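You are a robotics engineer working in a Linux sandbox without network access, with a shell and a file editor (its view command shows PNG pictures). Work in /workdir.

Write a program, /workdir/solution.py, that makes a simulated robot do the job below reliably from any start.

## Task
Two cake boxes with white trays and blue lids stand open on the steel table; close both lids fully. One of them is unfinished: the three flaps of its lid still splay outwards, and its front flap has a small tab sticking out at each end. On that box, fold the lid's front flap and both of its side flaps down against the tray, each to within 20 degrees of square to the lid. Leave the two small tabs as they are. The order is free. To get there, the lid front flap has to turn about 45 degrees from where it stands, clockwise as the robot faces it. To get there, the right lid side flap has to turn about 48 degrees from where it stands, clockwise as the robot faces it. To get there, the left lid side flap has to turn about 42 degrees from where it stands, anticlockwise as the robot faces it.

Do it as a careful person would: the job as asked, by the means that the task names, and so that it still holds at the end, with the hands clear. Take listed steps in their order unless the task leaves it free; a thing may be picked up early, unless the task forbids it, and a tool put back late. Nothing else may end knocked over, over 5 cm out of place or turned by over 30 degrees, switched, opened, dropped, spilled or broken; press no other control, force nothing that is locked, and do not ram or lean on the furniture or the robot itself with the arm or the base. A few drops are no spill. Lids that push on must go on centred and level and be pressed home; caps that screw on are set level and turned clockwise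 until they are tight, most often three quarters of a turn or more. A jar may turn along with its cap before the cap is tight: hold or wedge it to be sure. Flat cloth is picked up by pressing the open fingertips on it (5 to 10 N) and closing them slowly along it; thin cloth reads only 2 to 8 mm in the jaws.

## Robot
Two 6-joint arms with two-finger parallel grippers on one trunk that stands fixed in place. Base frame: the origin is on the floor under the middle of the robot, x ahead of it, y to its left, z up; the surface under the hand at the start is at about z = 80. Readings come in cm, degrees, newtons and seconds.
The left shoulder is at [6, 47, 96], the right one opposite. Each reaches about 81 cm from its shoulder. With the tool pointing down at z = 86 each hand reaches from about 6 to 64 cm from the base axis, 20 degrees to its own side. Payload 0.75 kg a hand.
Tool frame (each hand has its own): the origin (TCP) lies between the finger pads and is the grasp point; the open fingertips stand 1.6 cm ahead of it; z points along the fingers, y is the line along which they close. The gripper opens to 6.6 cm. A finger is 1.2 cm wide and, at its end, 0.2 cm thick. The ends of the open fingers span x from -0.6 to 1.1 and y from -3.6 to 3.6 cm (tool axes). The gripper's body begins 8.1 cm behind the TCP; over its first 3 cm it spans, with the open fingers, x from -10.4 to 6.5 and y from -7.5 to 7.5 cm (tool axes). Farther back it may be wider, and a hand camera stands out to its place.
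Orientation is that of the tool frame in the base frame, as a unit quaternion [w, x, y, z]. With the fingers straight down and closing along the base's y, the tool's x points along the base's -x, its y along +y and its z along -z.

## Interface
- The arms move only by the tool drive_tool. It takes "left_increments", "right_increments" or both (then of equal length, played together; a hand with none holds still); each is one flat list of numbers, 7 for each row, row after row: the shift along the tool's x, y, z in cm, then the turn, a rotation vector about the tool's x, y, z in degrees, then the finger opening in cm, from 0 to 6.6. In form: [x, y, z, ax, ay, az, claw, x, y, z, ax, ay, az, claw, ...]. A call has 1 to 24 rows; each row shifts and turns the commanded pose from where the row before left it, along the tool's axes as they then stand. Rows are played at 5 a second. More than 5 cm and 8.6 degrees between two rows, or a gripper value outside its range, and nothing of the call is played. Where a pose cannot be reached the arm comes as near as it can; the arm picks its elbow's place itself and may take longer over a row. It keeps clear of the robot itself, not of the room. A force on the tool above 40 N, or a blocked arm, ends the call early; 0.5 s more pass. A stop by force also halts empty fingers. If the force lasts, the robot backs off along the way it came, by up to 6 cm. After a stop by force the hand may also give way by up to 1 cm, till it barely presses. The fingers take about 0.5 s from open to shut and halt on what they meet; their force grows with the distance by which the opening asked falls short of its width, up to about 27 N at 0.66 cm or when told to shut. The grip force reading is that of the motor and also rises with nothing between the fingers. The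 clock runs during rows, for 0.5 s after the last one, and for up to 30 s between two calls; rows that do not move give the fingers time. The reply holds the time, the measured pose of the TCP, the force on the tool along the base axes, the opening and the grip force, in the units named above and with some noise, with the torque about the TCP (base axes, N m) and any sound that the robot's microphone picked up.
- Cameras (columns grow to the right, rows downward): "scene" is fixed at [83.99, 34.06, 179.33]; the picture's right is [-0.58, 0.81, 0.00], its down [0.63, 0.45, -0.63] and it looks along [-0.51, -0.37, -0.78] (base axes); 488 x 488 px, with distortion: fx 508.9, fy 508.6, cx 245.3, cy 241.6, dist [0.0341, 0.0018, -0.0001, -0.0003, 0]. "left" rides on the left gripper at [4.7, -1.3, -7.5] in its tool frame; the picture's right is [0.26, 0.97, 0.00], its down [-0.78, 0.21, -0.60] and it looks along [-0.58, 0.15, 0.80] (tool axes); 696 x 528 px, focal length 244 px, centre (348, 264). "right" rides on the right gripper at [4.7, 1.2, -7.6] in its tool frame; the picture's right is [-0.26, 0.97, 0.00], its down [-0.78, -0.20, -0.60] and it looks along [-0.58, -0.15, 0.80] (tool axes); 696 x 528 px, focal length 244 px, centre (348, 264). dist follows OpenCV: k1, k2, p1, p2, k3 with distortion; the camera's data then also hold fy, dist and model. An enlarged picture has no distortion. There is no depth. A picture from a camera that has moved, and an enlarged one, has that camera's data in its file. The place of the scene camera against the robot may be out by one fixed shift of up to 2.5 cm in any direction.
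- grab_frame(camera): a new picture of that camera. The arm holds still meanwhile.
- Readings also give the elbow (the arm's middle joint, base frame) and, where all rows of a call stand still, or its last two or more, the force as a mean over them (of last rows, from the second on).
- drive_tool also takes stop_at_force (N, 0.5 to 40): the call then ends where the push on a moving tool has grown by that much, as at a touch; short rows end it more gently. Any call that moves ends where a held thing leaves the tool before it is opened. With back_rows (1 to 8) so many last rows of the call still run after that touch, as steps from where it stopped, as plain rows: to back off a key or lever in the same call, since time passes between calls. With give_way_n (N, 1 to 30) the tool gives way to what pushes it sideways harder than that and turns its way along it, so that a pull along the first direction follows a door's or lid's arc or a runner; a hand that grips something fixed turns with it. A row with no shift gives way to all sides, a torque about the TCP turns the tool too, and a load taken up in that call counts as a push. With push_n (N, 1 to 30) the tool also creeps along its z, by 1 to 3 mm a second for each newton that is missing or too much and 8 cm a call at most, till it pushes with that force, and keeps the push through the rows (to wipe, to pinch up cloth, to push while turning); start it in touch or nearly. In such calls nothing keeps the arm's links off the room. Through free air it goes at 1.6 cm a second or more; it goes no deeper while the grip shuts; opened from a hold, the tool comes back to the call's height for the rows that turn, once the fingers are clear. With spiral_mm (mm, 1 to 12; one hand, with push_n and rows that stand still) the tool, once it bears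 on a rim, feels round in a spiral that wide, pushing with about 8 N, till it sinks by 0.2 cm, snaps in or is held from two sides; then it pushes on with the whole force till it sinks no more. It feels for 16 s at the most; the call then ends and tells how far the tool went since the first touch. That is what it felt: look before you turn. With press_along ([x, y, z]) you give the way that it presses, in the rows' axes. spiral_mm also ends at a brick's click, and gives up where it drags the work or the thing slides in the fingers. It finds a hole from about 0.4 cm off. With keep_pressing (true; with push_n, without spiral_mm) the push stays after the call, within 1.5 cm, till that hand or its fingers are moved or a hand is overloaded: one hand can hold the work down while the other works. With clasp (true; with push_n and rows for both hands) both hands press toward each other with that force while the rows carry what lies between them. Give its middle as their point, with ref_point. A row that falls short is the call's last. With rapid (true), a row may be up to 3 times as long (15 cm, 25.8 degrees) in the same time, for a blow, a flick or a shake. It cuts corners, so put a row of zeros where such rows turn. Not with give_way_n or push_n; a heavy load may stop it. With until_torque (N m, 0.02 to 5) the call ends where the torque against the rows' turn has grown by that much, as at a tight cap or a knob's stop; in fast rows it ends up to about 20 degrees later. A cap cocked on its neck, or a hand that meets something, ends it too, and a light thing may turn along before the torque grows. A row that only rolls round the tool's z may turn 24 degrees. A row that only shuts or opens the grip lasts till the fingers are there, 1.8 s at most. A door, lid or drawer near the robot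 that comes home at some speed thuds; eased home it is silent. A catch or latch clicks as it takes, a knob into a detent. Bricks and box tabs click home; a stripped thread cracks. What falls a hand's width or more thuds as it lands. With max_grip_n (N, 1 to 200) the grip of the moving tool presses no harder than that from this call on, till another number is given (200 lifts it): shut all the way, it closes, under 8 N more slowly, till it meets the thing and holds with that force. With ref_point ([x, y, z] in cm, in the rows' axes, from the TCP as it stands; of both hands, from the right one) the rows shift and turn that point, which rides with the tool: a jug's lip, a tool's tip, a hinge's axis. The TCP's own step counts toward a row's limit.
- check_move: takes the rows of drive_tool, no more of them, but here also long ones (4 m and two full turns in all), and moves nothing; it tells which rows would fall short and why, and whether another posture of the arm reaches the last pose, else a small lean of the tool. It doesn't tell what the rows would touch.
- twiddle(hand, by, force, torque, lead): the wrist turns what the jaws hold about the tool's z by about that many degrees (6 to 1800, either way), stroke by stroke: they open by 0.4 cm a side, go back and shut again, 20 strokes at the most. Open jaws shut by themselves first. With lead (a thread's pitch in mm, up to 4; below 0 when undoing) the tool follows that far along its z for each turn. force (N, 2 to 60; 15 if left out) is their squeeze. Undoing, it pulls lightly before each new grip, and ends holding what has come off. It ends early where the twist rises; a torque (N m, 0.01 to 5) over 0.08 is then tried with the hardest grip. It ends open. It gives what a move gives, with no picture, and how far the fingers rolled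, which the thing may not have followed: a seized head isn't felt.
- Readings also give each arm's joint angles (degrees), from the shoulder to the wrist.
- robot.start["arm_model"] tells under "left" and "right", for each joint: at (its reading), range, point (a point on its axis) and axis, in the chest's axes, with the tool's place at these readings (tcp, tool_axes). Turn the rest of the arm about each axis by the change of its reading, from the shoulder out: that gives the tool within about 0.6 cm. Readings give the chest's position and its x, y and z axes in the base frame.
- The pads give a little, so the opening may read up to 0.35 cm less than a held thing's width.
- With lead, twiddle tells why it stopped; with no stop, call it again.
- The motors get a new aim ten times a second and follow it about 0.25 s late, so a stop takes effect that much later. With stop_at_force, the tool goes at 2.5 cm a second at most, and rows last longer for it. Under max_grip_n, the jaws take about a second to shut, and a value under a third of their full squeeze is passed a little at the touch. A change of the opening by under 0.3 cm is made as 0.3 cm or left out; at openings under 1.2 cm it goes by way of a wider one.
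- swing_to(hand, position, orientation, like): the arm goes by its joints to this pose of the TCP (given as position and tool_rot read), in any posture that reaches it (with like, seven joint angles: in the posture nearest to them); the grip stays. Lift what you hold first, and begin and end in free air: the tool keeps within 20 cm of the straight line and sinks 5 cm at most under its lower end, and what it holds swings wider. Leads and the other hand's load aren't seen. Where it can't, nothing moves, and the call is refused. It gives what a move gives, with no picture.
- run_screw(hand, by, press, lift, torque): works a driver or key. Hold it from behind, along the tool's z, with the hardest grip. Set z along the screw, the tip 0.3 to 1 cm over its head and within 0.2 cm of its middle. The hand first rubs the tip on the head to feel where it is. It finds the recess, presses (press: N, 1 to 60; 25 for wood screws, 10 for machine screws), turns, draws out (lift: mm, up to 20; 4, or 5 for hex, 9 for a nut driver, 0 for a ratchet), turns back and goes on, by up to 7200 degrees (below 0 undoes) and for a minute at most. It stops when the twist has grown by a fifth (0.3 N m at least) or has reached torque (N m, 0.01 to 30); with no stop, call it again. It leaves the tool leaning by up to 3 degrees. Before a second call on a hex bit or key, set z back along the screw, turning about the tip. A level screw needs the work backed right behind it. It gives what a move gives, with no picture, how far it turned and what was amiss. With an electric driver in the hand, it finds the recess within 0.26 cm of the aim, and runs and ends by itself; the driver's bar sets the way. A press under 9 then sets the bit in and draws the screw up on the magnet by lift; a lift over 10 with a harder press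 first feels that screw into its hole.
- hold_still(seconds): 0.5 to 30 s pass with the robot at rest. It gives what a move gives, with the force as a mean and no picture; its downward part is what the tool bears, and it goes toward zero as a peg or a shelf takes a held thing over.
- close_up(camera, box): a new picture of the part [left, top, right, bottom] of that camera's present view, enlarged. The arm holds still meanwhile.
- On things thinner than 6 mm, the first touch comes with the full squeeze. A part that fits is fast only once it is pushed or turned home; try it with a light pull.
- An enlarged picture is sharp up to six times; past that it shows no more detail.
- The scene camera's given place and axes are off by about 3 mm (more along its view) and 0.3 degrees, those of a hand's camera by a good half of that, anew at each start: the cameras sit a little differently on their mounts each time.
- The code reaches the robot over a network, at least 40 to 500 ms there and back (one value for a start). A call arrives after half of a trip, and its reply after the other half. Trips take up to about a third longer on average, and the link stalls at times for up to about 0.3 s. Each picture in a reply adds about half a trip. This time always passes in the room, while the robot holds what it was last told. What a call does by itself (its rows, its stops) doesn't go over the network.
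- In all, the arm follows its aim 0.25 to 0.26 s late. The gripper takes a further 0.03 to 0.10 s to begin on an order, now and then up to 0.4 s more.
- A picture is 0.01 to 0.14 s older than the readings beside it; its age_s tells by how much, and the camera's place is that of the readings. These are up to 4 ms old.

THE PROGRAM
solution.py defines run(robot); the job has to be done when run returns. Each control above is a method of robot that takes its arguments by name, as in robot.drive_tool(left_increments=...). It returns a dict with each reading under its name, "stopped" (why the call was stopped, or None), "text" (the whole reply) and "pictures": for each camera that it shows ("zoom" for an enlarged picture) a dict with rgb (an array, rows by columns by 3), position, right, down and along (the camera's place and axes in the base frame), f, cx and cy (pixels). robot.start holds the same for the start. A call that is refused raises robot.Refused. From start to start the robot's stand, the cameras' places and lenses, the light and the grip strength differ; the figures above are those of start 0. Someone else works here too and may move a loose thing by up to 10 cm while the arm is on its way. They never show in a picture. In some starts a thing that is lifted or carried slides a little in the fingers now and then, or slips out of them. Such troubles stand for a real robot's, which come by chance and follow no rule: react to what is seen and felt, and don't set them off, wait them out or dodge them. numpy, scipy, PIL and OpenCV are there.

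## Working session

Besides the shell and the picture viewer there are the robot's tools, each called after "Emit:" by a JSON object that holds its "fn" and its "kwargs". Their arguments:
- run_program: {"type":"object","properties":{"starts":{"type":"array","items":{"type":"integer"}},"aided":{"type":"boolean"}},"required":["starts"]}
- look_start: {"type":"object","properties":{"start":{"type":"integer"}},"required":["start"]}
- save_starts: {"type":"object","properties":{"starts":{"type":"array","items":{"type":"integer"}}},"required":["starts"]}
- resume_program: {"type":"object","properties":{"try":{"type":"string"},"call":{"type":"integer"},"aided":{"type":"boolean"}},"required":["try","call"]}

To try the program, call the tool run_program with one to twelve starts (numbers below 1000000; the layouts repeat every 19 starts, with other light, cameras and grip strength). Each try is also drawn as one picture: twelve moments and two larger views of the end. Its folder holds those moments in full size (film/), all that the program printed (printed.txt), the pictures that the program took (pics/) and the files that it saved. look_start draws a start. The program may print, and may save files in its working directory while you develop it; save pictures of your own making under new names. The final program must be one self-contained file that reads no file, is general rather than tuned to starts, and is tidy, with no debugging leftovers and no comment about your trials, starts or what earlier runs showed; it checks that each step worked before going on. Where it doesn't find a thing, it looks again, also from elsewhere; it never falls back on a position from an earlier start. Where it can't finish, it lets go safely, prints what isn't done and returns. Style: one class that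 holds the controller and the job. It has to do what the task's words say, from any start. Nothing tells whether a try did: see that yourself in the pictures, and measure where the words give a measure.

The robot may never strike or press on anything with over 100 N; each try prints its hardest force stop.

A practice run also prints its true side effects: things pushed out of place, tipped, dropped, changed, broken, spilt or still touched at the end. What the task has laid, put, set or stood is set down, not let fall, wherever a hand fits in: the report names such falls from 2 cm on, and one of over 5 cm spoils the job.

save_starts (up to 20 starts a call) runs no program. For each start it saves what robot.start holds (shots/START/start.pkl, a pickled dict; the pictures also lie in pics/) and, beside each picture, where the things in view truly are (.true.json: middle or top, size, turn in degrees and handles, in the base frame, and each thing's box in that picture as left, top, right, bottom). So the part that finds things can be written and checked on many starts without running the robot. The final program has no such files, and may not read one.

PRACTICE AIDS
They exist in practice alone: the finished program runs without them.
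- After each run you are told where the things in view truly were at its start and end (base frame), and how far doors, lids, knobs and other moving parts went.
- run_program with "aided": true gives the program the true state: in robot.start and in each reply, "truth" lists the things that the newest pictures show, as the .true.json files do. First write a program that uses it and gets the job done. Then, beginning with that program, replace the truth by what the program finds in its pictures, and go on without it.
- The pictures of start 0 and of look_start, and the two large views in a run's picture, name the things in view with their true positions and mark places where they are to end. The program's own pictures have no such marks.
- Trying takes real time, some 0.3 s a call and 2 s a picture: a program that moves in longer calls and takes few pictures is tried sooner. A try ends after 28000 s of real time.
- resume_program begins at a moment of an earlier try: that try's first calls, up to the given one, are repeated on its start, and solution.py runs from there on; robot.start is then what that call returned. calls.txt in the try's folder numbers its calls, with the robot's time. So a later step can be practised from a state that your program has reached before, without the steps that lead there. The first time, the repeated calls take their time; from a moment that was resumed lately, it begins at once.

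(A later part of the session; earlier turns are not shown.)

View /workdir/m_scene.png

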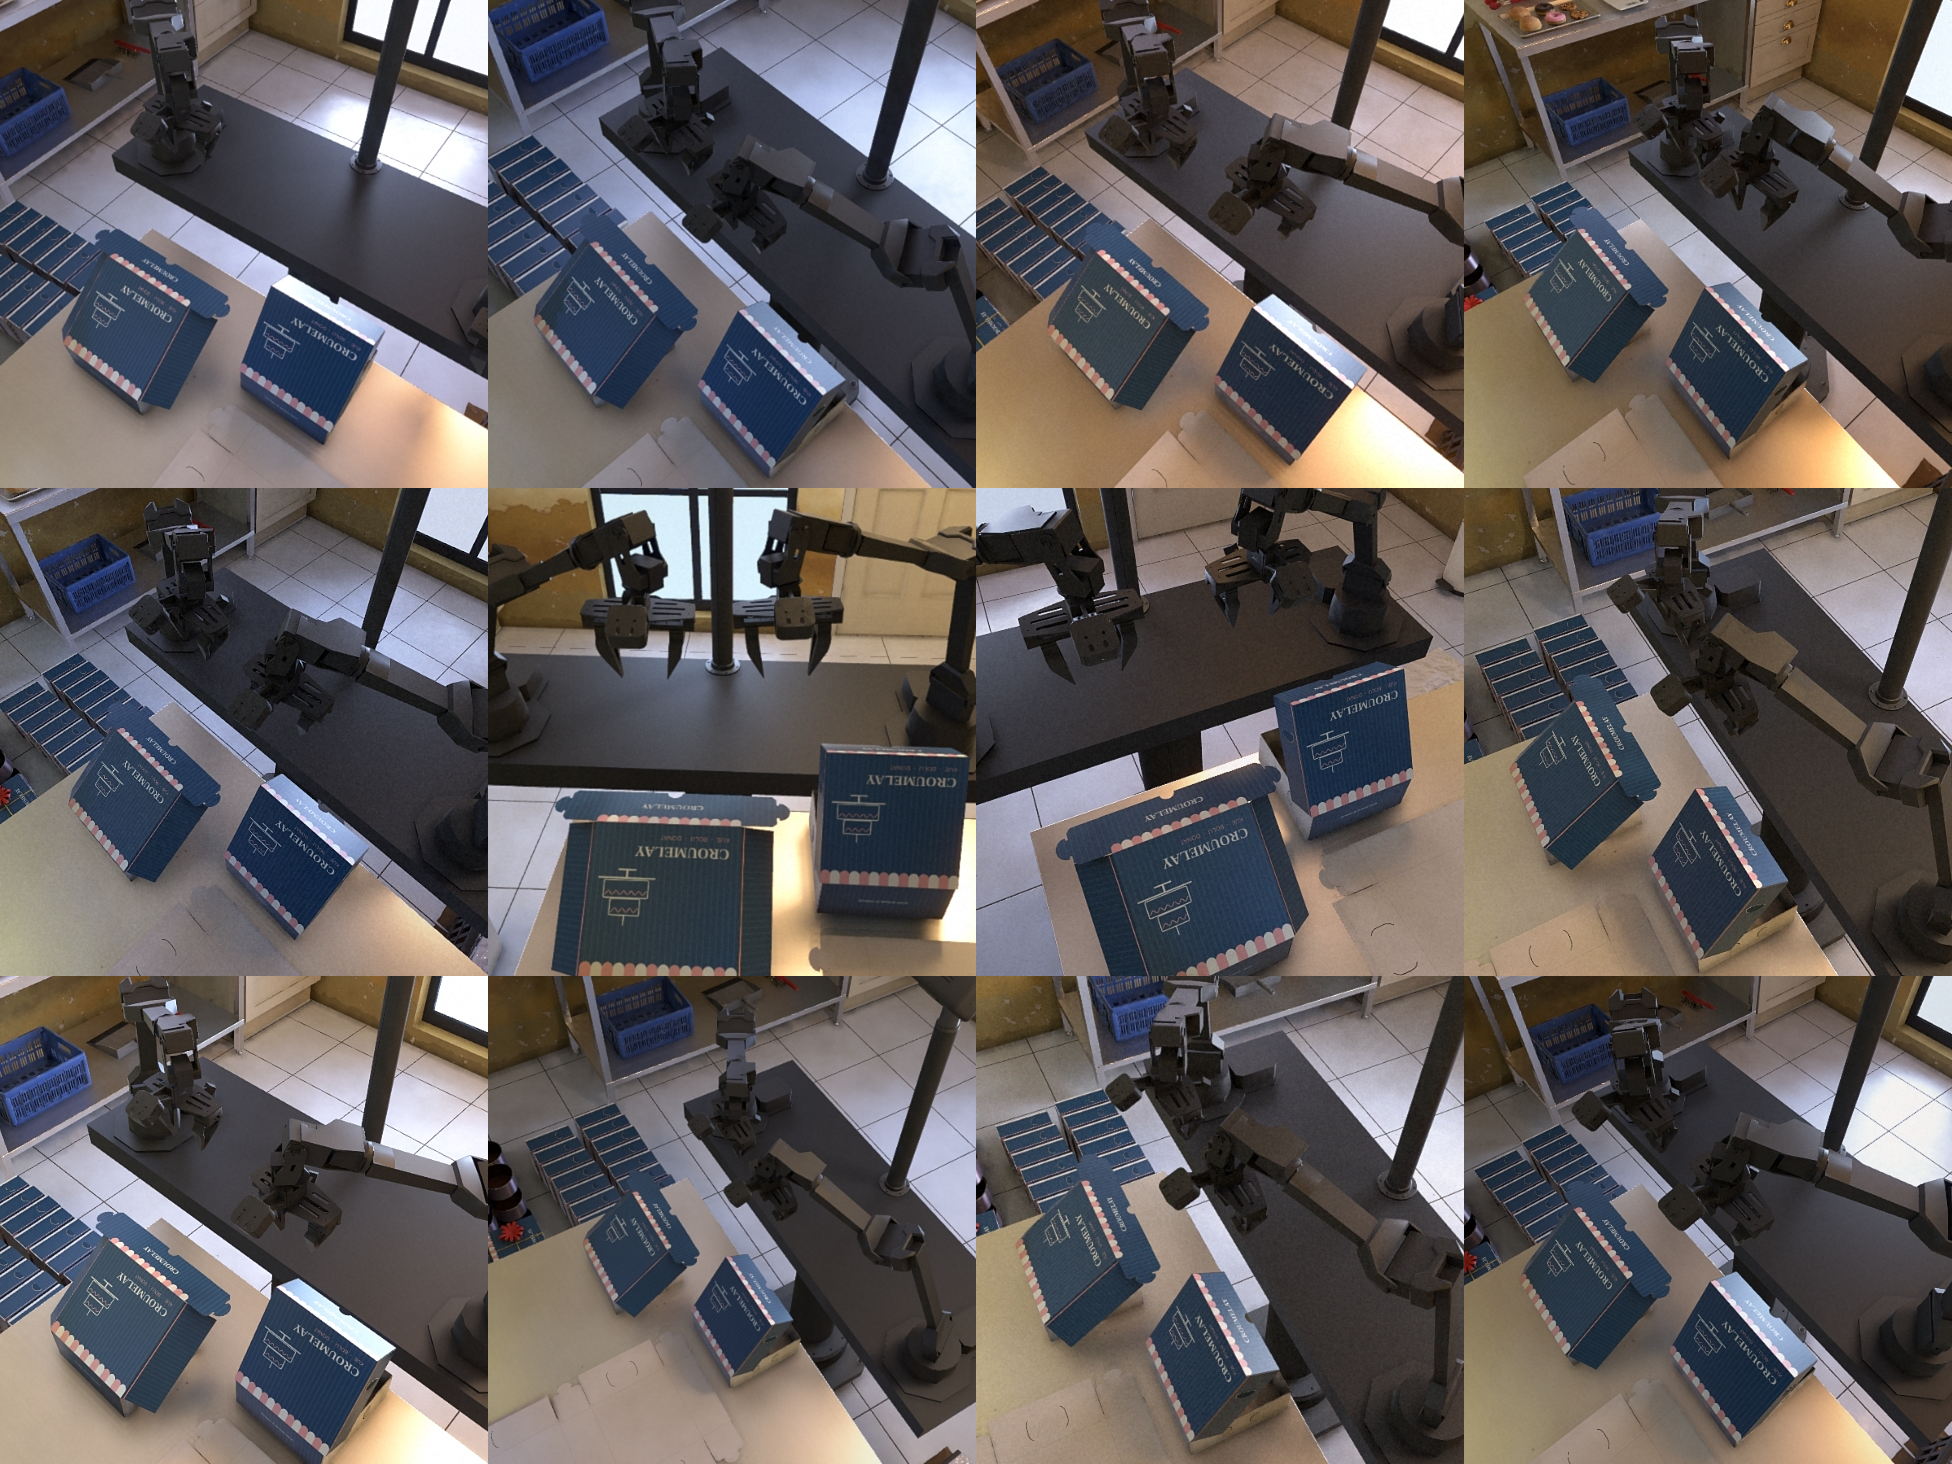

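```bash
cd /workdir; cat > solution.py <<'E'
import numpy as np
def run(robot):
    print(robot.start.keys())
    r=robot.close_up(camera='scene',box=[40,210,260,430])
    print(r['text']); print({k:{a:b for a,b in v.items() if a!='rgb'} for k,v in r['pictures'].items()})
    r=robot.close_up(camera='scene',box=[220,250,420,450])
    r=robot.close_up(camera='right',box=[270,170,510,350])
    r=robot.drive_tool(right_increments=[0,0,-1,0,0,0,0]*3)
    print(r['text']); print(r.keys(), r['pictures'].keys())
    r=robot.hold_still(seconds=20)
    print(r['text']); print(r.keys(), r.get('pictures'))
    print(r.get('truth'))
    print(dir(robot))
E
```

```text
(no output)
```

Emit:
{"fn": "run_program", "kwargs": {"starts": [0], "aided": true}}

```text
start 0: the program ran to its end; ended at 23 s after 5 calls; force stops 0; side effects: none; picture: runs/002_start0/film.png
truly, at the start (base frame, cm): box lid middle [43.0, 19.0, 97.5], turned to 59.6 degrees (shut 0.0, open 110.0); lid middle [58.6, -13.0, 93.8], turned to 53.1 degrees (shut 90.0, open 0.0); lid front flap middle [47.2, -13.0, 99.1], turned to 45.0 degrees (shut 90.0, open 0.0); right lid side flap middle [57.2, -25.7, 92.0], turned to 42.0 degrees (shut 90.0, open 0.0); left lid side flap middle [57.1, -0.6, 91.8], turned to 48.0 degrees (shut 90.0, open 0.0); right lid tab middle [47.1, -26.1, 99.1], turned to 0.0 degrees (shut 90.0, open 0.0); left lid tab middle [47.1, 0.1, 99.1], turned to 0.0 degrees (shut 90.0, open 0.0); front wall flap middle [47.2, -13.0, 83.9], turned to 90.0 degrees (shut 90.0, open 0.0); front right tab middle [50.6, -22.7, 83.9], turned to 90.0 degrees (shut 90.0, open 0.0); front left tab middle [58.3, 39.9, 80.1], turned to 0.0 degrees (shut 90.0, open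 0.0); front left tab middle [58.4, 39.0, 80.1], turned to 0.0 degrees (shut 90.0, open 0.0); front right tab middle [61.7, 51.1, 80.5], turned to -0.0 degrees (shut 90.0, open 0.0); front right tab middle [61.5, 50.9, 80.1], turned to 0.0 degrees (shut 90.0, open 0.0); front right tab middle [61.4, 50.6, 80.1], turned to 0.0 degrees (shut 90.0, open 0.0); front right tab middle [61.7, 50.0, 80.0], turned to 0.0 degrees (shut 90.0, open 0.0); right wall flap middle [57.0, -22.8, 83.9], turned to 90.0 degrees (shut 90.0, open 0.0)
truly, at the end (base frame, cm): box lid middle [43.0, 19.0, 97.5], turned to 59.6 degrees (shut 0.0, open 110.0); lid middle [58.6, -13.0, 93.8], turned to 53.1 degrees (shut 90.0, open 0.0); lid front flap middle [47.2, -13.0, 99.1], turned to 45.0 degrees (shut 90.0, open 0.0); right lid side flap middle [57.2, -25.7, 92.0], turned to 42.0 degrees (shut 90.0, open 0.0); left lid side flap middle [57.1, -0.6, 91.8], turned to 48.0 degrees (shut 90.0, open 0.0); right lid tab middle [47.1, -26.1, 99.1], turned to 0.0 degrees (shut 90.0, open 0.0); left lid tab middle [47.1, 0.1, 99.1], turned to 0.0 degrees (shut 90.0, open 0.0); front wall flap middle [47.2, -13.0, 83.9], turned to 90.0 degrees (shut 90.0, open 0.0); front left tab middle [58.3, 39.9, 80.1], turned to 0.0 degrees (shut 90.0, open 0.0); front left tab middle [58.4, 39.0, 80.1], turned to 0.0 degrees (shut 90.0, open 0.0); front right tab middle [50.6, -22.7, 83.9], turned to 90.0 degrees (shut 90.0, open 0.0); front right tab middle [61.7, 51.1, 80.5], turned to -0.0 degrees (shut 90.0, open 0.0); front right tab middle [61.5, 50.9, 80.1], turned to 0.0 degrees (shut 90.0, open 0.0); front right tab middle [61.4, 50.6, 80.1], turned to 0.0 degrees (shut 90.0, open 0.0); front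 right tab middle [61.7, 50.0, 80.0], turned to 0.0 degrees (shut 90.0, open 0.0); cake box middle [41.0, 19.0, 84.0], turned -90.0 degrees
truly, parts that move: box lid turns from 0 (shut) to 110 (open) degrees: 59.6 at the start, 59.6 to 59.6 on the way, 59.6 at the end; lid turns from 90 (shut) to 0 (open) degrees: 53.1 at the start, 53.1 to 53.1 on the way, 53.1 at the end; lid front flap turns from 90 (shut) to 0 (open) degrees: 45 at the start, 45 to 45 on the way, 45 at the end; right lid side flap turns from 90 (shut) to 0 (open) degrees: 42 at the start, 42 to 42 on the way, 42 at the end; left lid side flap turns from 90 (shut) to 0 (open) degrees: 48 at the start, 48 to 48 on the way, 48 at the end; right lid tab turns from 90 (shut) to 0 (open) degrees: 0 at the start, 0 to 0 on the way, 0 at the end; left lid tab turns from 90 (shut) to 0 (open) degrees: 0 at the start, 0 to 0 on the way, 0 at the end; front wall flap turns from 90 (shut) to 0 (open) degrees: 90 at the start, 90 to 90 on the way, 90 at the end
6], 'pivot': [47.2, -23.0, 99.1], 'now': 0.0, 'shut_open': [90.0, 0.0]}, {'name': 'left lid tab', 'centre': [47.1, 0.1, 99.1], 'handles': [[47.2, 3.1, 99.1]], 'moves': 'turns', 'axis': [-0.99, 0.0, -0.16], 'pivot': [47.2, -3.0, 99.1], 'now': 0.0, 'shut_open': [90.0, 0.0]}, {'name': 'front wall flap', 'centre': [47.2, -13.0, 83.9], 'handles': [[47.2, -13.0, 87.0]], 'moves': 'turns', 'axis': [0.0, 1.0, 0.0], 'pivot': [47.2, -13.0, 80.0], 'now': 90.0, 'shut_open': [90.0, 0.0]}, {'name': 'front left tab', 'centre': [58.3, 39.9, 80.1], 'handles': [[58.3, 43.3, 80.1]], 'moves': 'turns', 'axis': [1.0, 0.0, 0.0], 'pivot': [58.4, 36.4, 80.1], 'now': 0.0, 'shut_open': [90.0, 0.0]}, {'name': 'front left tab', 'centre': [58.4, 39.0, 80.1], 'handles': [[58.4, 42.5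, 80.1]], 'moves': 'turns', 'axis': [1.0, 0.0, 0.0], 'pivot': [58.4, 35.6, 80.1], 'now': 0.0, 'shut_open': [90.0, 0.0]}, {'name': 'front right tab', 'centre': [50.6, -22.7, 83.9], 'handles': [[54.1, -22.7, 83.9]], 'moves': 'turns', 'axis': [0.0, 0.0, 1.0], 'pivot': [47.2, -22.7, 83.9], 'now': 90.0, 'shut_open': [90.0, 0.0]}, {'name': 'front right tab', 'centre': [61.7, 51.1, 80.5], 'handles': [[62.0, 48.1, 80.5]], 'moves': 'turns', 'axis': [-0.99, -0.12, 0.09], 'pivot': [61.3, 54.2, 80.5], 'now': -0.0, 'shut_open': [90.0, 0.0]}, {'name': 'front right tab', 'centre': [61.5, 50.9, 80.1], 'handles': [[61.7, 47.9, 80.1]], 'moves': 'turns', 'axis': [-1.0, -0.08, 0.0], 'pivot': [61.2, 54.0, 80.1], 'now': 0.0, 'shut_open': [90.0, 0.0]}, {'name': 'front right tab', 'centre': [61.4, 50.6, 80.1], 'handles': [[61.6, 47.6, 80.1]], 'moves': 'turns', 'axis': [-1.0, -0.04, 0.0], 'pivot': [61.3, 53.7, 80.1], 'now': 0.0, 'shut_open': [90.0, 0.0]}, {'name': 'front right tab', 'centre': [61.7, 50.0, 80.0], 'handles': [[61.8, 47.0, 80.0]], 'moves': 'turns', 'axis': [-1.0, -0.02, 0.0], 'pivot': [61.7, 53.1, 80.0], 'now': 0.0, 'shut_open': [90.0, 0.0]}, {'name': 'cake box', 'centre': [41.0, 19.0, 84.0], 'size': [19.7, 19.7, 8.0], 'yaw': -90.0, 'tilt': 0, 'foot_top_z': [80.0, 88.0]}]
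['Refused', '__class__', '__delattr__', '__dict__', '__dir__', '__doc__', '__eq__', '__firstlineno__', '__format__', '__ge__', '__getattr__', '__getattribute__', '__getstate__', '__gt__', '__hash__', '__init__', '__init_subclass__', '__le__', '__lt__', '__module__', '__ne__', '__new__', '__reduce__', '__reduce_ex__', '__repr__', '__setattr__', '__sizeof__', '__static_attributes__', '__str__', '__subclasshook__', '__weakref__', '_answer', '_n', 'start']
```

```bash
cd /workdir; ls -R runs/002_start0; cut -c1-600 runs/002_start0/printed.txt; cat runs/002_start0/calls.txt
```

```text
runs/002_start0:
calls.txt
film
film.png
pics
printed.txt
solution.py

runs/002_start0/film:
00_0s.png
01_0s.png
02_0s.png
03_23s.png
04_23s.png
05_23s.png
06_23s.png
07_23s.png
08_23s.png
09_23s.png
10_23s.png
11_23s.png

runs/002_start0/pics:
000_left.json
000_left.png
000_right.json
000_right.png
000_scene.json
000_scene.png
001_zoom.json
001_zoom.png
002_zoom.json
002_zoom.png
003_zoom.json
003_zoom.png
dict_keys(['stopped', 'text', 't', 'left_position', 'left_tool_rot', 'left_contact_force', 'left_ft_torque', 'left_grip_width', 'left_grip_force', 'left_joint angles', 'left_elbow', 'right_position', 'right_tool_rot', 'right_contact_force', 'right_ft_torque', 'right_grip_width', 'right_grip_force', 'right_joint angles', 'right_elbow', 'chest position', 'chest axes', 'truth', 'pictures', 'arm_model'])
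2.23 times; it has an f, cx and cy of its own
{'zoom': {'position': array([ 83.99,  34.06, 179.33]), 'right': array([-0.5838,  0.8119,  0.    ]), 'down': array([ 0.6319,  0.4544, -0.6279]), 'along': array([-0.5098, -0.3666, -0.7783]), 'f': 1132.8, 'cx': 454.7, 'cy': 70.2, 'age_s': 0.044}}
t: 2.4
left_position: [39.69, 47.01, 113.3]
left_tool_rot: [-0.005, -0.001, 1.0, 0.002]
left_contact_force: [5.3, 0.1, 5.1]
left_ft_torque: [-0.12, 0.34, -0.02]
left_grip_width: 6.6
left_grip_force: 0.1
left_joint angles: [0.1, -2.3, 0.0, 78.7, -0.2, 104.2, 0.1]
left_elbow: [10.78, 47.0, 126.21]
right_position: [29.64, -19.33, 116.95]
right_tool_rot: [-0.001, -0.001, 1.0, 0.0]
right_contact_force: [-12.2, -13.4, -16.1]
right_ft_torque: [0.31, -0.37, -0.03]
right_grip_width: 0.0
right_grip_force: 19.3
right_joint angles: [49.4, 5.4, 0.0, 61.9, 0.1, 112.8, 49.3]
right_elbow: [11.7, -40.4, 125.3]
right joints allow a turn about the tool's z of: [120.0, -220.0]
chest position: [0.01, -0.0, 96.01]
chest axes: [[1.0, 0.0, 0.0], [0.0, 1.0, 0.0], [0.0, 0.0, 1.0]]
dict_keys(['stopped', 'text', 't', 'left_position', 'left_tool_rot', 'left_contact_force', 'left_ft_torque', 'left_grip_width', 'left_grip_force', 'left_joint angles', 'left_elbow', 'right_position', 'right_tool_rot', 'right_contact_force', 'right_ft_torque', 'right_grip_width', 'right_grip_force', 'right_joint angles', 'right_elbow', "right joints allow a turn about the tool's z of", 'chest position', 'chest axes', 'truth', 'pictures']) dict_keys([])
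t: 23.2
left_position: [39.72, 47.01, 113.23]
left_tool_rot: [-0.005, -0.001, 1.0, 0.002]
left_contact_force: [1.7, 0.5, 0.9]
left_mean force: [2.71, 0.13, 2.33]
left_ft_torque: [-0.07, 0.08, -0.02]
left_grip_width: 6.6
left_grip_force: 0.0
left_joint angles: [0.1, -2.4, 0.0, 78.9, -0.2, 104.1, 0.2]
left_elbow: [10.7, 47.01, 126.19]
right_position: [29.75, -19.25, 117.03]
right_tool_rot: [-0.001, 0.0, 1.0, 0.0]
right_contact_force: [-2.9, -3.5, -2.7]
right_mean force: [-6.48, -7.06, -7.37]
right_ft_torque: [0.06, -0.12, 0.03]
right_grip_width: 0.0
right_grip_force: 18.9
right_joint angles: [49.4, 5.7, 0.0, 61.2, 0.1, 113.1, 49.4]
right_elbow: [11.79, -40.2, 125.3]
chest position: [0.01, -0.0, 96.01]
chest axes: [[1.0, 0.0, 0.0], [0.0, 1.0, 0.0], [0.0, 0.0, 1.0]]
dict_keys(['stopped', 'text', 't', 'left_position', 'left_tool_rot', 'left_contact_force', 'left_mean force', 'left_ft_torque', 'left_grip_width', 'left_grip_force', 'left_joint angles', 'left_elbow', 'right_position', 'right_tool_rot', 'right_contact_force', 'right_mean force', 'right_ft_torque', 'right_grip_width', 'right_grip_force', 'right_joint angles', 'right_elbow', 'chest position', 'chest axes', 'truth', 'pictures']) {}
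[{'name': 'box lid', 'centre': [43.0, 19.0, 97.5], 'handles': [[36.3, 19.0, 102.5]], 'moves': 'turns', 'axis': [0.0, 1.0, 0.0], 'pivot': [50.8, 19.0, 88.0], 'now': 59.6, 'shut_open': [0.0, 110.0]}, {'name': 'lid', 'centre': [58.6, -13.0, 93.8], 'handles': [[51.2, -13.0, 99.2]], 'moves': 'turns', 'axis': [0.0, -1.0, 0.0], 'pivot': [66.7, -13.0, 88.0], 'now': 53.1, 'shut_open': [90.0, 0.0]}, {'name': 'lid front flap', 'centre': [47.2, -13.0, 99.1], 'handles': [[44.6, -13.0, 98.7]], 'moves': 'turns', 'axis': [0.0, -1.0, 0.0], 'pivot': [50.6, -13.0, 99.7], 'now': 45.0, 'shut_open': [90.0, 0.0]}, {
['Refused', '__class__', '__delattr__', '__dict__', '__dir__', '__doc__', '__eq__', '__firstlineno__', '__format__', '__ge__', '__getattr__', '__getattribute__', '__getstate__', '__gt__', '__hash__', '__init__', '__init_subclass__', '__le__', '__lt__', '__module__', '__ne__', '__new__', '__reduce__', '__reduce_ex__', '__repr__', '__setattr__', '__sizeof__', '__static_attributes__', '__str__', '__subclasshook__', '__weakref__', '_answer', '_n', 'start']
1 0.1 s close_up
2 0.5 s close_up
3 0.9 s close_up
4 2.4 s drive_tool
5 23.2 s hold_still
```

View /workdir/runs/002_start0/film.png

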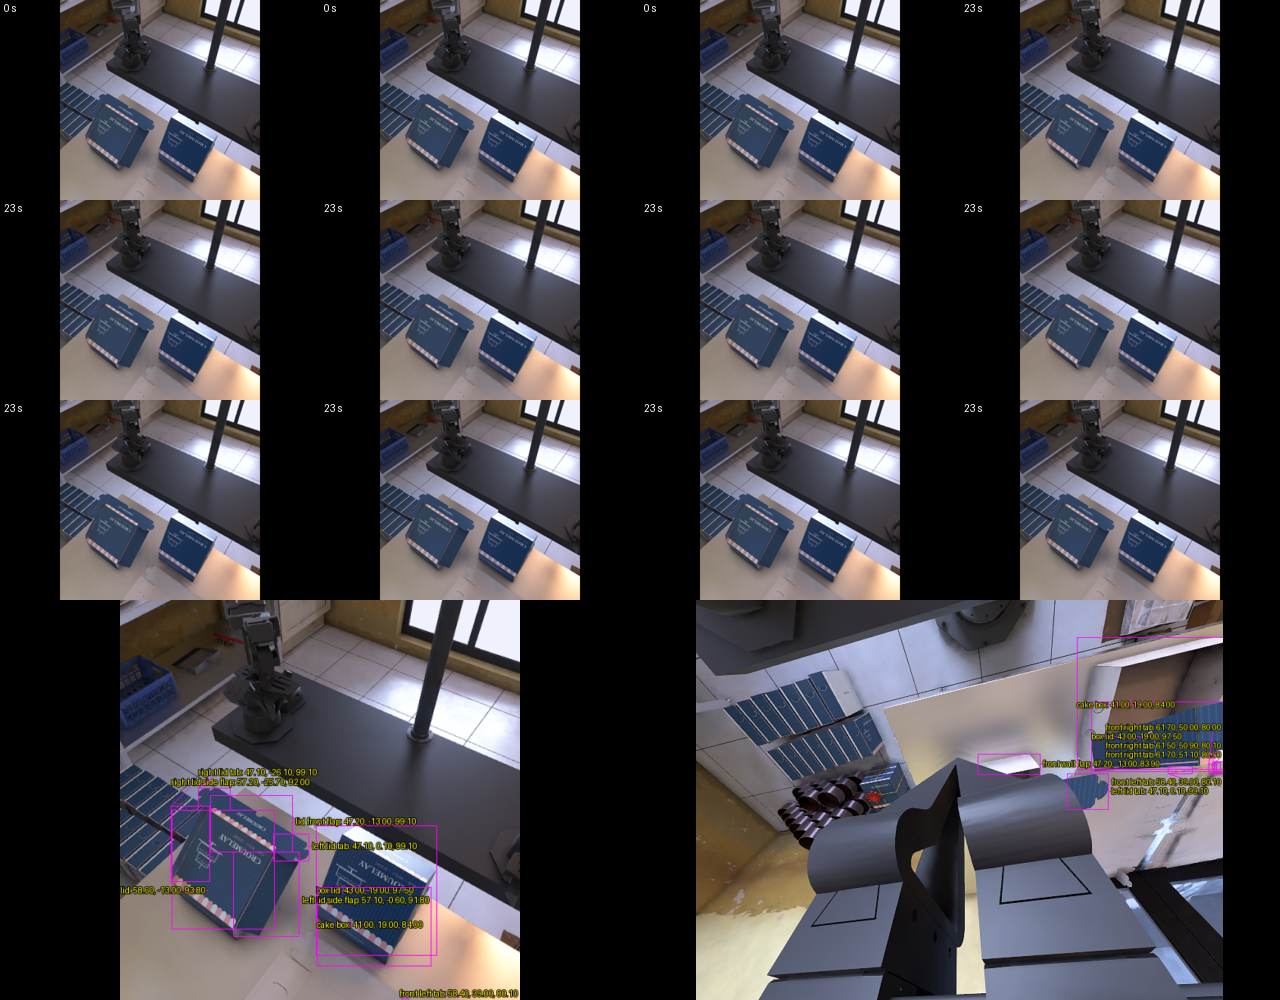

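```bash
cd /workdir; python3 -c "
from PIL import Image
ims=[Image.open(f'runs/002_start0/pics/00{i}_zoom.png') for i in (1,2,3)]
print([i.size for i in ims])
W=Image.new('RGB',(sum(i.size[0] for i in ims),max(i.size[1] for i in ims)))
x=0
for i in ims: W.paste(i,(x,0)); x+=i.size[0]
W.save('m.png')
W=Image.new('RGB',(696*3,528*2))
for k,(s,c) in enumerate([(1,'left'),(1,'right'),(2,'left'),(2,'right'),(8,'left'),(6,'right')]):
    W.paste(Image.open(f'shots/{s}/pics/000_{c}.png'),(696*(k%3),528*(k//3)))
W.save('m2.png')
"
```

```text
[(488, 488), (488, 488), (696, 528)]
```

View /workdir/m.png

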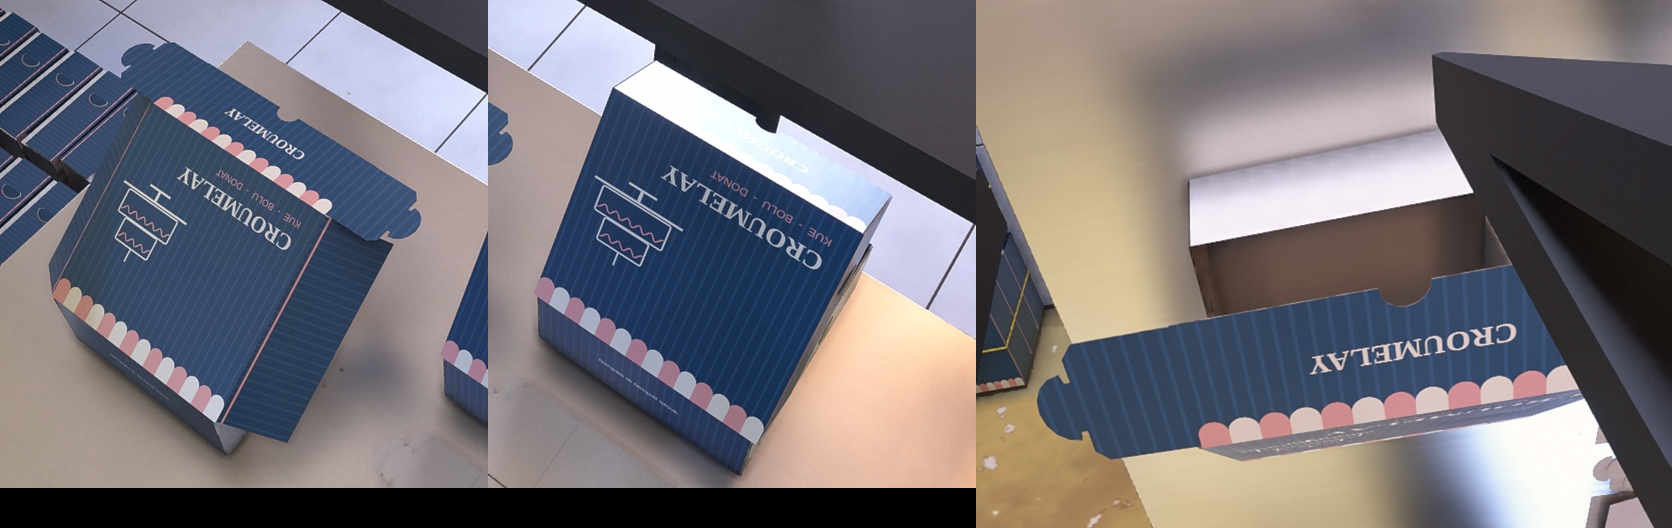

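View /workdir/m2.png

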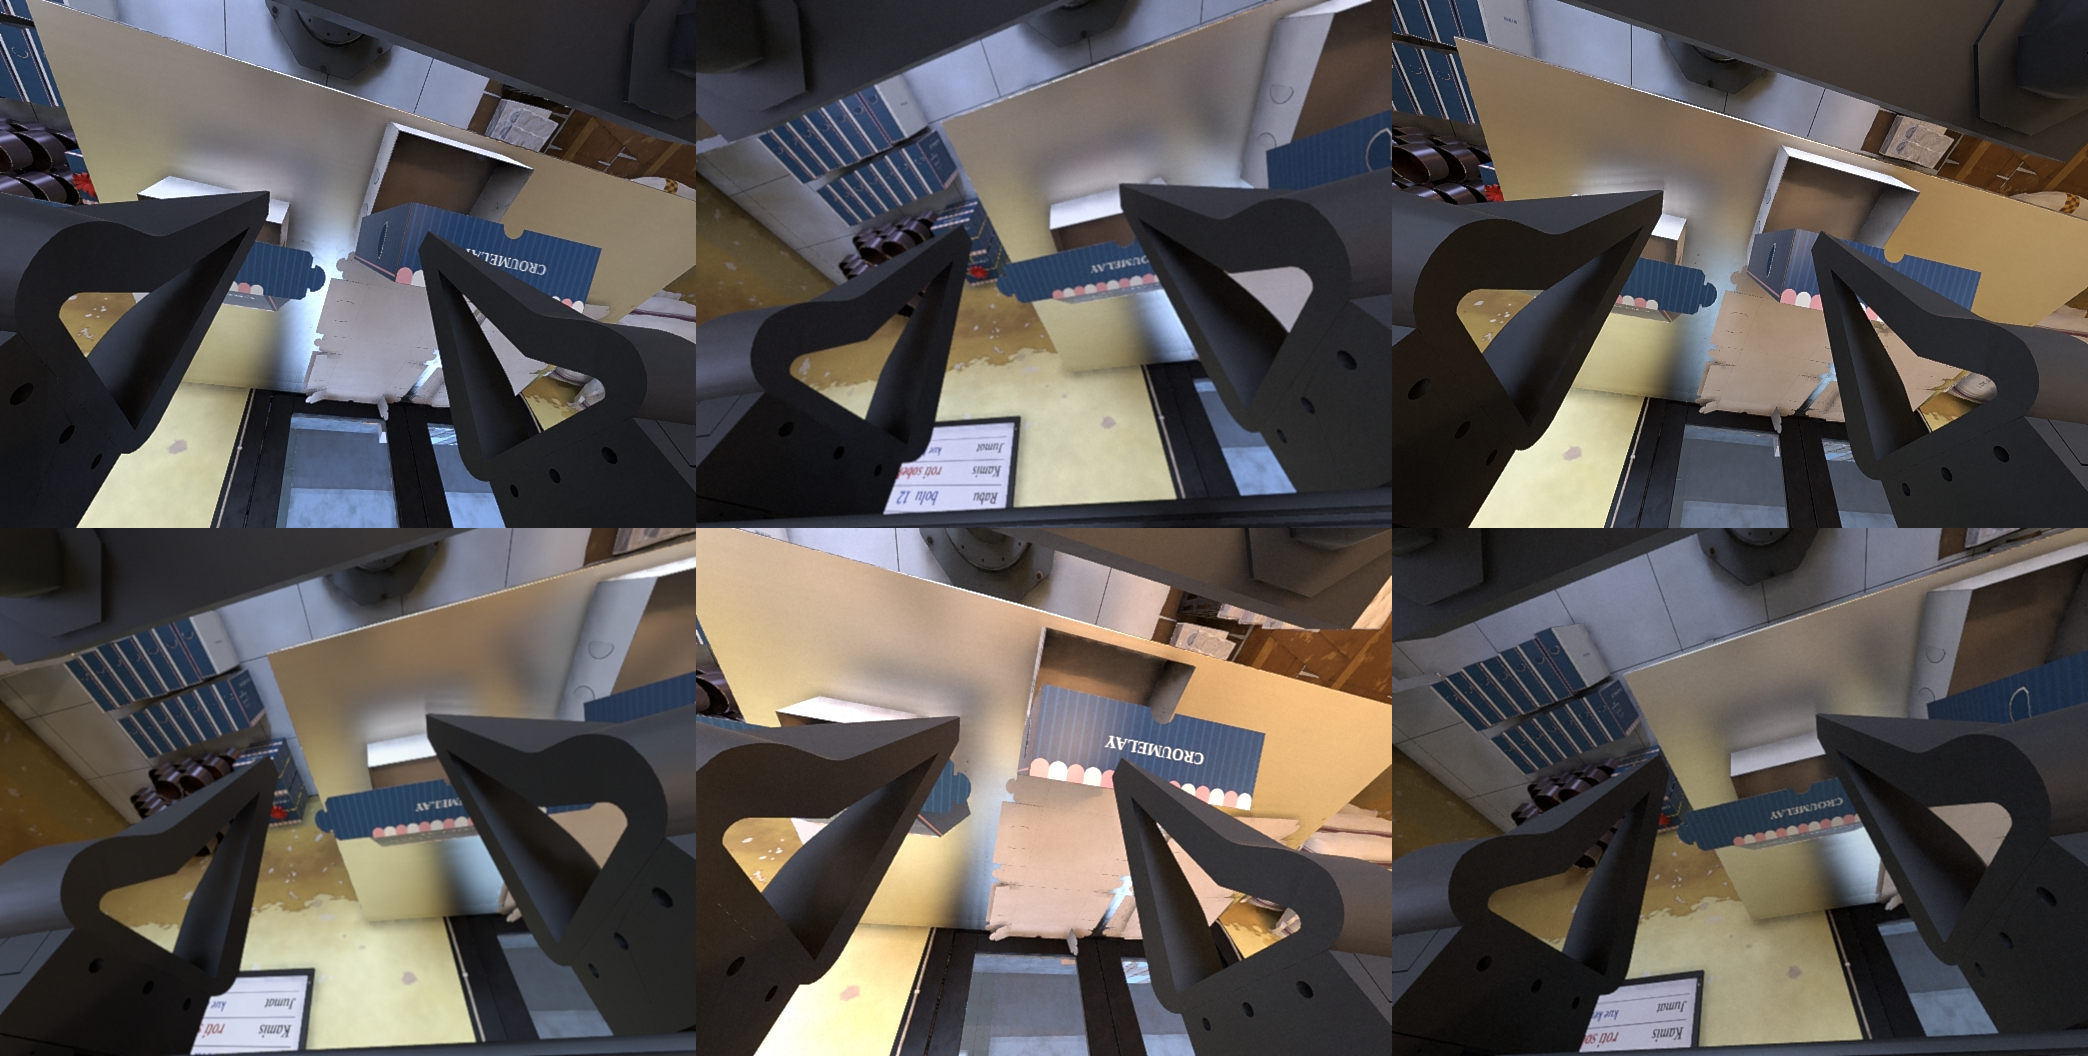

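```bash
mkdir -p /workdir/dev; cd /workdir; cat > dev/lib.py <<'E'
import numpy as np
from scipy.spatial.transform import Rotation as Rot
np.set_printoptions(precision=2,suppress=True,linewidth=200)
def unit(v):
    v=np.asarray(v,float); return v/np.linalg.norm(v)
def qmat(q): return Rot.from_quat([q[1],q[2],q[3],q[0]]).as_matrix()
def mquat(R):
    x,y,z,w=Rot.from_matrix(R).as_quat(); return [float(w),float(x),float(y),float(z)]
SH={'left':np.array([6,47,96.]),'right':np.array([6,-47,96.])}
def toolR(hand,p,tilt,roll=0,head=None):
    d=np.array(p,float)-SH[hand]
    a=np.arctan2(d[1],d[0]) if head is None else np.radians(head)
    R0=np.diag([-1.,1,-1])
    return Rot.from_euler('z',a).as_matrix()@Rot.from_euler('y',-tilt,degrees=True).as_matrix()@R0@Rot.from_euler('z',roll,degrees=True).as_matrix()
class Dev:
    def __init__(s,robot):
        s.r=robot; s.last=robot.start; s.cmd={}; s.grip={}
        for h in ('left','right'):
            s.cmd[h]=s.pose(h); s.grip[h]=s.last[h+'_grip_width']
        s.T={}
        s.upd(s.last)
    def upd(s,r):
        if 'left_position' in r: s.last=r
        s.seen=set()
        for t in r.get('truth') or []:
            if t['name'] in ('front left tab','front right tab'): continue
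            s.T[t['name']]=t; s.seen.add(t['name'])
    def pose(s,h): return np.array(s.last[h+'_position'],float),qmat(s.last[h+'_tool_rot'])
    def rows(s,h,way,step,ang=8.):
        p,R=s.cmd[h]; out=[]
        for q,Q in way:
            q=np.array(q,float)
            if Q is None: Q=R
            rv=Rot.from_matrix(R.T@Q).as_rotvec()
            n=max(1,int(np.ceil(max(np.linalg.norm(q-p)/step,np.degrees(np.linalg.norm(rv))/ang))))
            d=(q-p)/n; dR=Rot.from_rotvec(rv/n).as_matrix()
            for i in range(n):
                out.append(list(R.T@d)+list(np.degrees(rv/n))+[s.grip[h]])
                R=R@dR
            p=q
        return out,(p,R)
    def go(s,step=3.,**kw):
        ways={h:kw.pop(h) for h in ('left','right') if h in kw}
        rows={}
        for h,w in ways.items():
            rows[h],s.cmd[h]=s.rows(h,w,step)
        n=max(len(v) for v in rows.values())
        for h in rows: rows[h]+=[[0]*6+[s.grip[h]]]*(n-len(rows[h]))
        for i in range(0,n,24):
            r=s.r.drive_tool(**{h+'_increments':[float(x) for row in v[i:i+24] for x in row] for h,v in rows.items()},**kw)
            s.upd(r)
            if r['stopped']:
                print('STOP',r['stopped'])
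                for h in rows: s.cmd[h]=s.pose(h)
                break
        return r
    def rep(s,tag,hands=('left','right')):
        o=f'{tag} t={s.last["t"]}'
        for h in hands:
            p,R=s.pose(h)
            o+=f' | {h[0]} p{p} err{p-s.cmd[h][0]} a{np.degrees(Rot.from_matrix(R@s.cmd[h][1].T).magnitude()):.1f} F{np.array(s.last[h+"_contact_force"])}'
        o+='\n      '
        for n,k in (('box lid','BL'),('lid','L'),('lid front flap','F'),('right lid side flap','R'),('left lid side flap','Lf'),('right lid tab','rt'),('left lid tab','lt')):
            if n in s.seen: o+=f' {k}={s.T[n]["now"]}'
        for n in ('box lid','lid'):
            if n in s.seen: o+=f' {n}@{s.T[n]["pivot"]} ax{s.T[n]["axis"]}'
        print(o)
E
cat > dev/e1.py <<'E'
def run(robot):
    d=Dev(robot)
    d.grip={'left':0.,'right':0.}
    d.rep('start')
    for i in range(3):
        d.go(left=[d.cmd['left']],right=[d.cmd['right']]); d.rep('zero')
    hb=np.array(d.T['box lid']['pivot']); hu=np.array(d.T['lid']['pivot'])
    def onlid(h,r,a,off,dy=0):
        a=np.radians(a)
        return h+np.array([-r*np.cos(a)+off*np.sin(a),dy,r*np.sin(a)+off*np.cos(a)])
    def tcp(hand,tip,tilt,roll=0):
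        R=toolR(hand,tip,tilt,roll); return tip-1.6*R[:,2],R
    p,R=tcp('left',onlid(hb,16,75,1),5)
    d.go(left=[(p+[0,0,8],R),(p,R)]); d.rep('pre',['left'])
    for a in (60,50,40,30,20,10,5,2,0):
        d.go(left=[tcp('left',onlid(hb,16,a,0.3),5)],step=1.5); d.rep(f'a{a}',['left'])
    robot.grab_frame(camera='scene')
    p,R=d.cmd['left']
    d.go(left=[(p+[0,0,-0.5],R)]); d.rep('press',['left'])
    d.go(left=[(p+[0,0,10],R)]); d.rep('up',['left'])
    d.upd(robot.hold_still(seconds=3)); d.rep('wait',['left'])
    p,R=tcp('right',onlid(hu,16,50,1,-3),30)
    d.go(right=[(p+[0,0,8],R),(p,R)]); d.rep('pre',['right'])
    for a in (40,30,20,10,5,2,0):
        d.go(right=[tcp('right',onlid(hu,16,a,0.3,-3),30)],step=1.5); d.rep(f'a{a}',['right'])
    robot.grab_frame(camera='scene')
    p,R=d.cmd['right']
    d.go(right=[(p+[0,0,-0.5],R)]); d.rep('press',['right'])
    d.go(right=[(p+[0,0,10],R)]); d.rep('up',['right'])
    d.upd(robot.hold_still(seconds=3)); d.rep('wait',['right'])
    robot.grab_frame(camera='scene')
E
cat dev/lib.py dev/e1.py > solution.py
```

```text
(no output)
```

Emit:
{"fn": "run_program", "kwargs": {"starts": [0], "aided": true}}

```text
start 0: the program ran to its end; ended at 41 s after 30 calls; force stops 0; side effects: none; picture: runs/003_start0/film.png
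truly, at the start (base frame, cm): box lid middle [43.0, 19.0, 97.5], turned to 59.6 degrees (shut 0.0, open 110.0); lid middle [58.6, -13.0, 93.8], turned to 53.1 degrees (shut 90.0, open 0.0); lid front flap middle [47.2, -13.0, 99.1], turned to 45.0 degrees (shut 90.0, open 0.0); right lid side flap middle [57.2, -25.7, 92.0], turned to 42.0 degrees (shut 90.0, open 0.0); left lid side flap middle [57.1, -0.6, 91.8], turned to 48.0 degrees (shut 90.0, open 0.0); right lid tab middle [47.1, -26.1, 99.1], turned to 0.0 degrees (shut 90.0, open 0.0); left lid tab middle [47.1, 0.1, 99.1], turned to 0.0 degrees (shut 90.0, open 0.0); front wall flap middle [47.2, -13.0, 83.9], turned to 90.0 degrees (shut 90.0, open 0.0); front right tab middle [50.6, -22.7, 83.9], turned to 90.0 degrees (shut 90.0, open 0.0); front left tab middle [58.3, 39.9, 80.1], turned to 0.0 degrees (shut 90.0, open 0.0); front left tab middle [58.4, 39.0, 80.1], turned to 0.0 degrees (shut 90.0, open 0.0); front right tab middle [61.7, 51.1, 80.5], turned to -0.0 degrees (shut 90.0, open 0.0); front right tab middle [61.5, 50.9, 80.1], turned to 0.0 degrees (shut 90.0, open 0.0); front right tab middle [61.4, 50.6, 80.1], turned to 0.0 degrees (shut 90.0, open 0.0); front right tab middle [61.7, 50.0, 80.0], turned to 0.0 degrees (shut 90.0, open 0.0); right wall flap middle [57.0, -22.8, 83.9], turned to 90.0 degrees (shut 90.0, open 0.0)
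truly, at the end (base frame, cm): box lid middle [41.6, 18.9, 92.1], turned to 28.8 degrees (shut 0.0, open 110.0); lid middle [56.7, -13.0, 87.9], turned to 89.5 degrees (shut 90.0, open 0.0); lid front flap middle [44.3, -13.0, 85.4], turned to 45.0 degrees (shut 90.0, open 0.0); right lid side flap middle [56.7, -25.7, 85.6], turned to 42.0 degrees (shut 90.0, open 0.0); left lid side flap middle [56.7, -0.6, 85.4], turned to 48.0 degrees (shut 90.0, open 0.0); right lid tab middle [44.3, -26.1, 85.4], turned to 0.0 degrees (shut 90.0, open 0.0); left wall flap middle [57.0, -3.2, 83.9], turned to 90.0 degrees (shut 90.0, open 0.0); left lid tab middle [44.3, 0.1, 85.4], turned to 0.0 degrees (shut 90.0, open 0.0); back wall flap middle [66.7, -13.0, 84.0], turned to 90.9 degrees (shut 90.0, open 0.0); cake box middle [43.3, 18.9, 84.0], turned -90.0 degrees; front right tab middle [58.3, 11.7, 80.0], turned to 0.0 degrees (shut 90.0, open 0.0); front right tab middle [58.4, 12.8, 80.1], turned to 0.0 degrees (shut 90.0, open 0.0); front wall flap middle [58.4, 25.9, 80.1], turned to 0.0 degrees (shut 90.0, open 0.0); right wall flap middle [72.1, 11.1, 80.0], turned to 0.0 degrees (shut 90.0, open 0.0); right wall flap middle [72.1, 12.2, 80.1], turned to -0.0 degrees (shut 90.0, open 0.0); front left tab middle [58.4, 39.0, 80.1], turned to 0.0 degrees (shut 90.0, open 0.0)
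truly, parts that move: box lid turns from 0 (shut) to 110 (open) degrees: 59.6 at the start, 28.8 to 59.6 on the way, 28.8 at the end; lid turns from 90 (shut) to 0 (open) degrees: 53.1 at the start, 53.1 to 89.5 on the way, 89.5 at the end; lid front flap turns from 90 (shut) to 0 (open) degrees: 45 at the start, 45 to 45 on the way, 45 at the end; right lid side flap turns from 90 (shut) to 0 (open) degrees: 42 at the start, 42 to 42 on the way, 42 at the end; left lid side flap turns from 90 (shut) to 0 (open) degrees: 48 at the start, 48 to 48 on the way, 48 at the end; right lid tab turns from 90 (shut) to 0 (open) degrees: 0 at the start, 0 to 0 on the way, 0 at the end; left lid tab turns from 90 (shut) to 0 (open) degrees: 0 at the start, 0 to 0 on the way, 0 at the end; front wall flap turns from 90 (shut) to 0 (open) degrees: 90 at the start, 0 to 90 on the way, 0 at the end
r[ 0.1   0.09 -0.89] a1.4 F[16.9 10.7  6.1]
       BL=28.8 L=53.1 F=45.0 R=42.0 Lf=48.0 rt=0.0 lt=0.0 box lid@[53.1, 19.0, 88.0] ax[-0.01, 1.0, 0.0] lid@[66.7, -13.0, 88.0] ax[0.0, -1.0, 0.0]
a40 t=28.0 | r p[ 54.17 -16.51  98.22] err[ 0.21 -0.08 -1.68] a2.1 F[21.4 12.7  3.3]
       BL=28.8 L=54.8 F=45.0 R=42.0 Lf=48.0 rt=0.0 lt=0.0 box lid@[53.1, 19.0, 88.0] ax[-0.01, 1.0, 0.0] lid@[66.7, -13.0, 88.0] ax[0.0, -1.0, 0.0]
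a30 t=29.1 | r p[ 52.53 -16.55  95.99] err[ 0.2  -0.11 -1.66] a2.0 F[19.8 11.   0.8]
       BL=28.8 L=64.8 F=45.0 R=42.0 Lf=48.0 rt=0.0 lt=0.0 box lid@[53.1, 19.0, 88.0] ax[-0.01, 1.0, 0.0] lid@[66.7, -13.0, 88.0] ax[0.0, -1.0, 0.0]
a20 t=30.3 | r p[ 51.19 -16.43  93.44] err[ 0.08  0.02 -1.7 ] a1.8 F[18.7 11.8 -1.4]
       BL=28.8 L=76.9 F=45.0 R=42.0 Lf=48.0 rt=0.0 lt=0.0 box lid@[53.1, 19.0, 88.0] ax[-0.01, 1.0, 0.0] lid@[66.7, -13.0, 88.0] ax[0.0, -1.0, 0.0]
a10 t=31.4 | r p[ 50.4  -16.47  91.61] err[ 0.06 -0.02 -0.85] a1.3 F[12.3  7.7  0.8]
       BL=28.8 L=89.5 F=45.0 R=42.0 Lf=48.0 rt=0.0 lt=0.0 box lid@[53.1, 19.0, 88.0] ax[-0.01, 1.0, 0.0] lid@[66.7, -13.0, 88.0] ax[0.0, -1.0, 0.0]
a5 t=32.4 | r p[ 50.25 -16.47  91.02] err[ 0.12 -0.01 -0.06] a0.5 F[7.7 4.9 4.1]
       BL=28.8 L=89.5 F=45.0 R=42.0 Lf=48.0 rt=0.0 lt=0.0 box lid@[53.1, 19.0, 88.0] ax[-0.01, 1.0, 0.0] lid@[66.7, -13.0, 88.0] ax[0.0, -1.0, 0.0]
a2 t=33.3 | r p[ 50.26 -16.39  90.88] err[0.2  0.07 0.64] a0.4 F[3.7 1.1 6.6]
       BL=28.8 L=89.5 F=45.0 R=42.0 Lf=48.0 rt=0.0 lt=0.0 box lid@[53.1, 19.0, 88.0] ax[-0.01, 1.0, 0.0] lid@[66.7, -13.0, 88.0] ax[0.0, -1.0, 0.0]
a0 t=34.3 | r p[ 50.25 -16.38  90.41] err[0.21 0.08 0.72] a0.6 F[3.8 2.4 6.5]
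       BL=28.8 L=89.5 F=45.0 R=42.0 Lf=48.0 rt=0.0 lt=0.0 box lid@[53.1, 19.0, 88.0] ax[-0.01, 1.0, 0.0] lid@[66.7, -13.0, 88.0] ax[0.0, -1.0, 0.0]
press t=35.6 | r p[ 50.25 -16.36  89.88] err[0.21 0.1  0.69] a0.6 F[3.6 0.9 6.3]
       BL=28.8 L=89.5 F=45.0 R=42.0 Lf=48.0 rt=0.0 lt=0.0 box lid@[53.1, 19.0, 88.0] ax[-0.01, 1.0, 0.0] lid@[66.7, -13.0, 88.0] ax[0.0, -1.0, 0.0]
up t=37.1 | r p[ 50.01 -16.47  97.55] err[-0.03 -0.01 -2.14] a2.2 F[ 0.3 -1.  -9.5]
       BL=28.8 L=89.5 F=45.0 R=42.0 Lf=48.0 rt=0.0 lt=0.0 box lid@[53.1, 19.0, 88.0] ax[-0.01, 1.0, 0.0] lid@[66.7, -13.0, 88.0] ax[0.0, -1.0, 0.0]
wait t=40.9 | r p[ 50.03 -16.43  97.82] err[-0.01  0.03 -1.87] a2.0 F[ 5.3  2.5 -5.4]
       BL=28.8 L=89.5 F=45.0 R=42.0 Lf=48.0 rt=0.0 lt=0.0 box lid@[53.1, 19.0, 88.0] ax[-0.01, 1.0, 0.0] lid@[66.7, -13.0, 88.0] ax[0.0, -1.0, 0.0]
```

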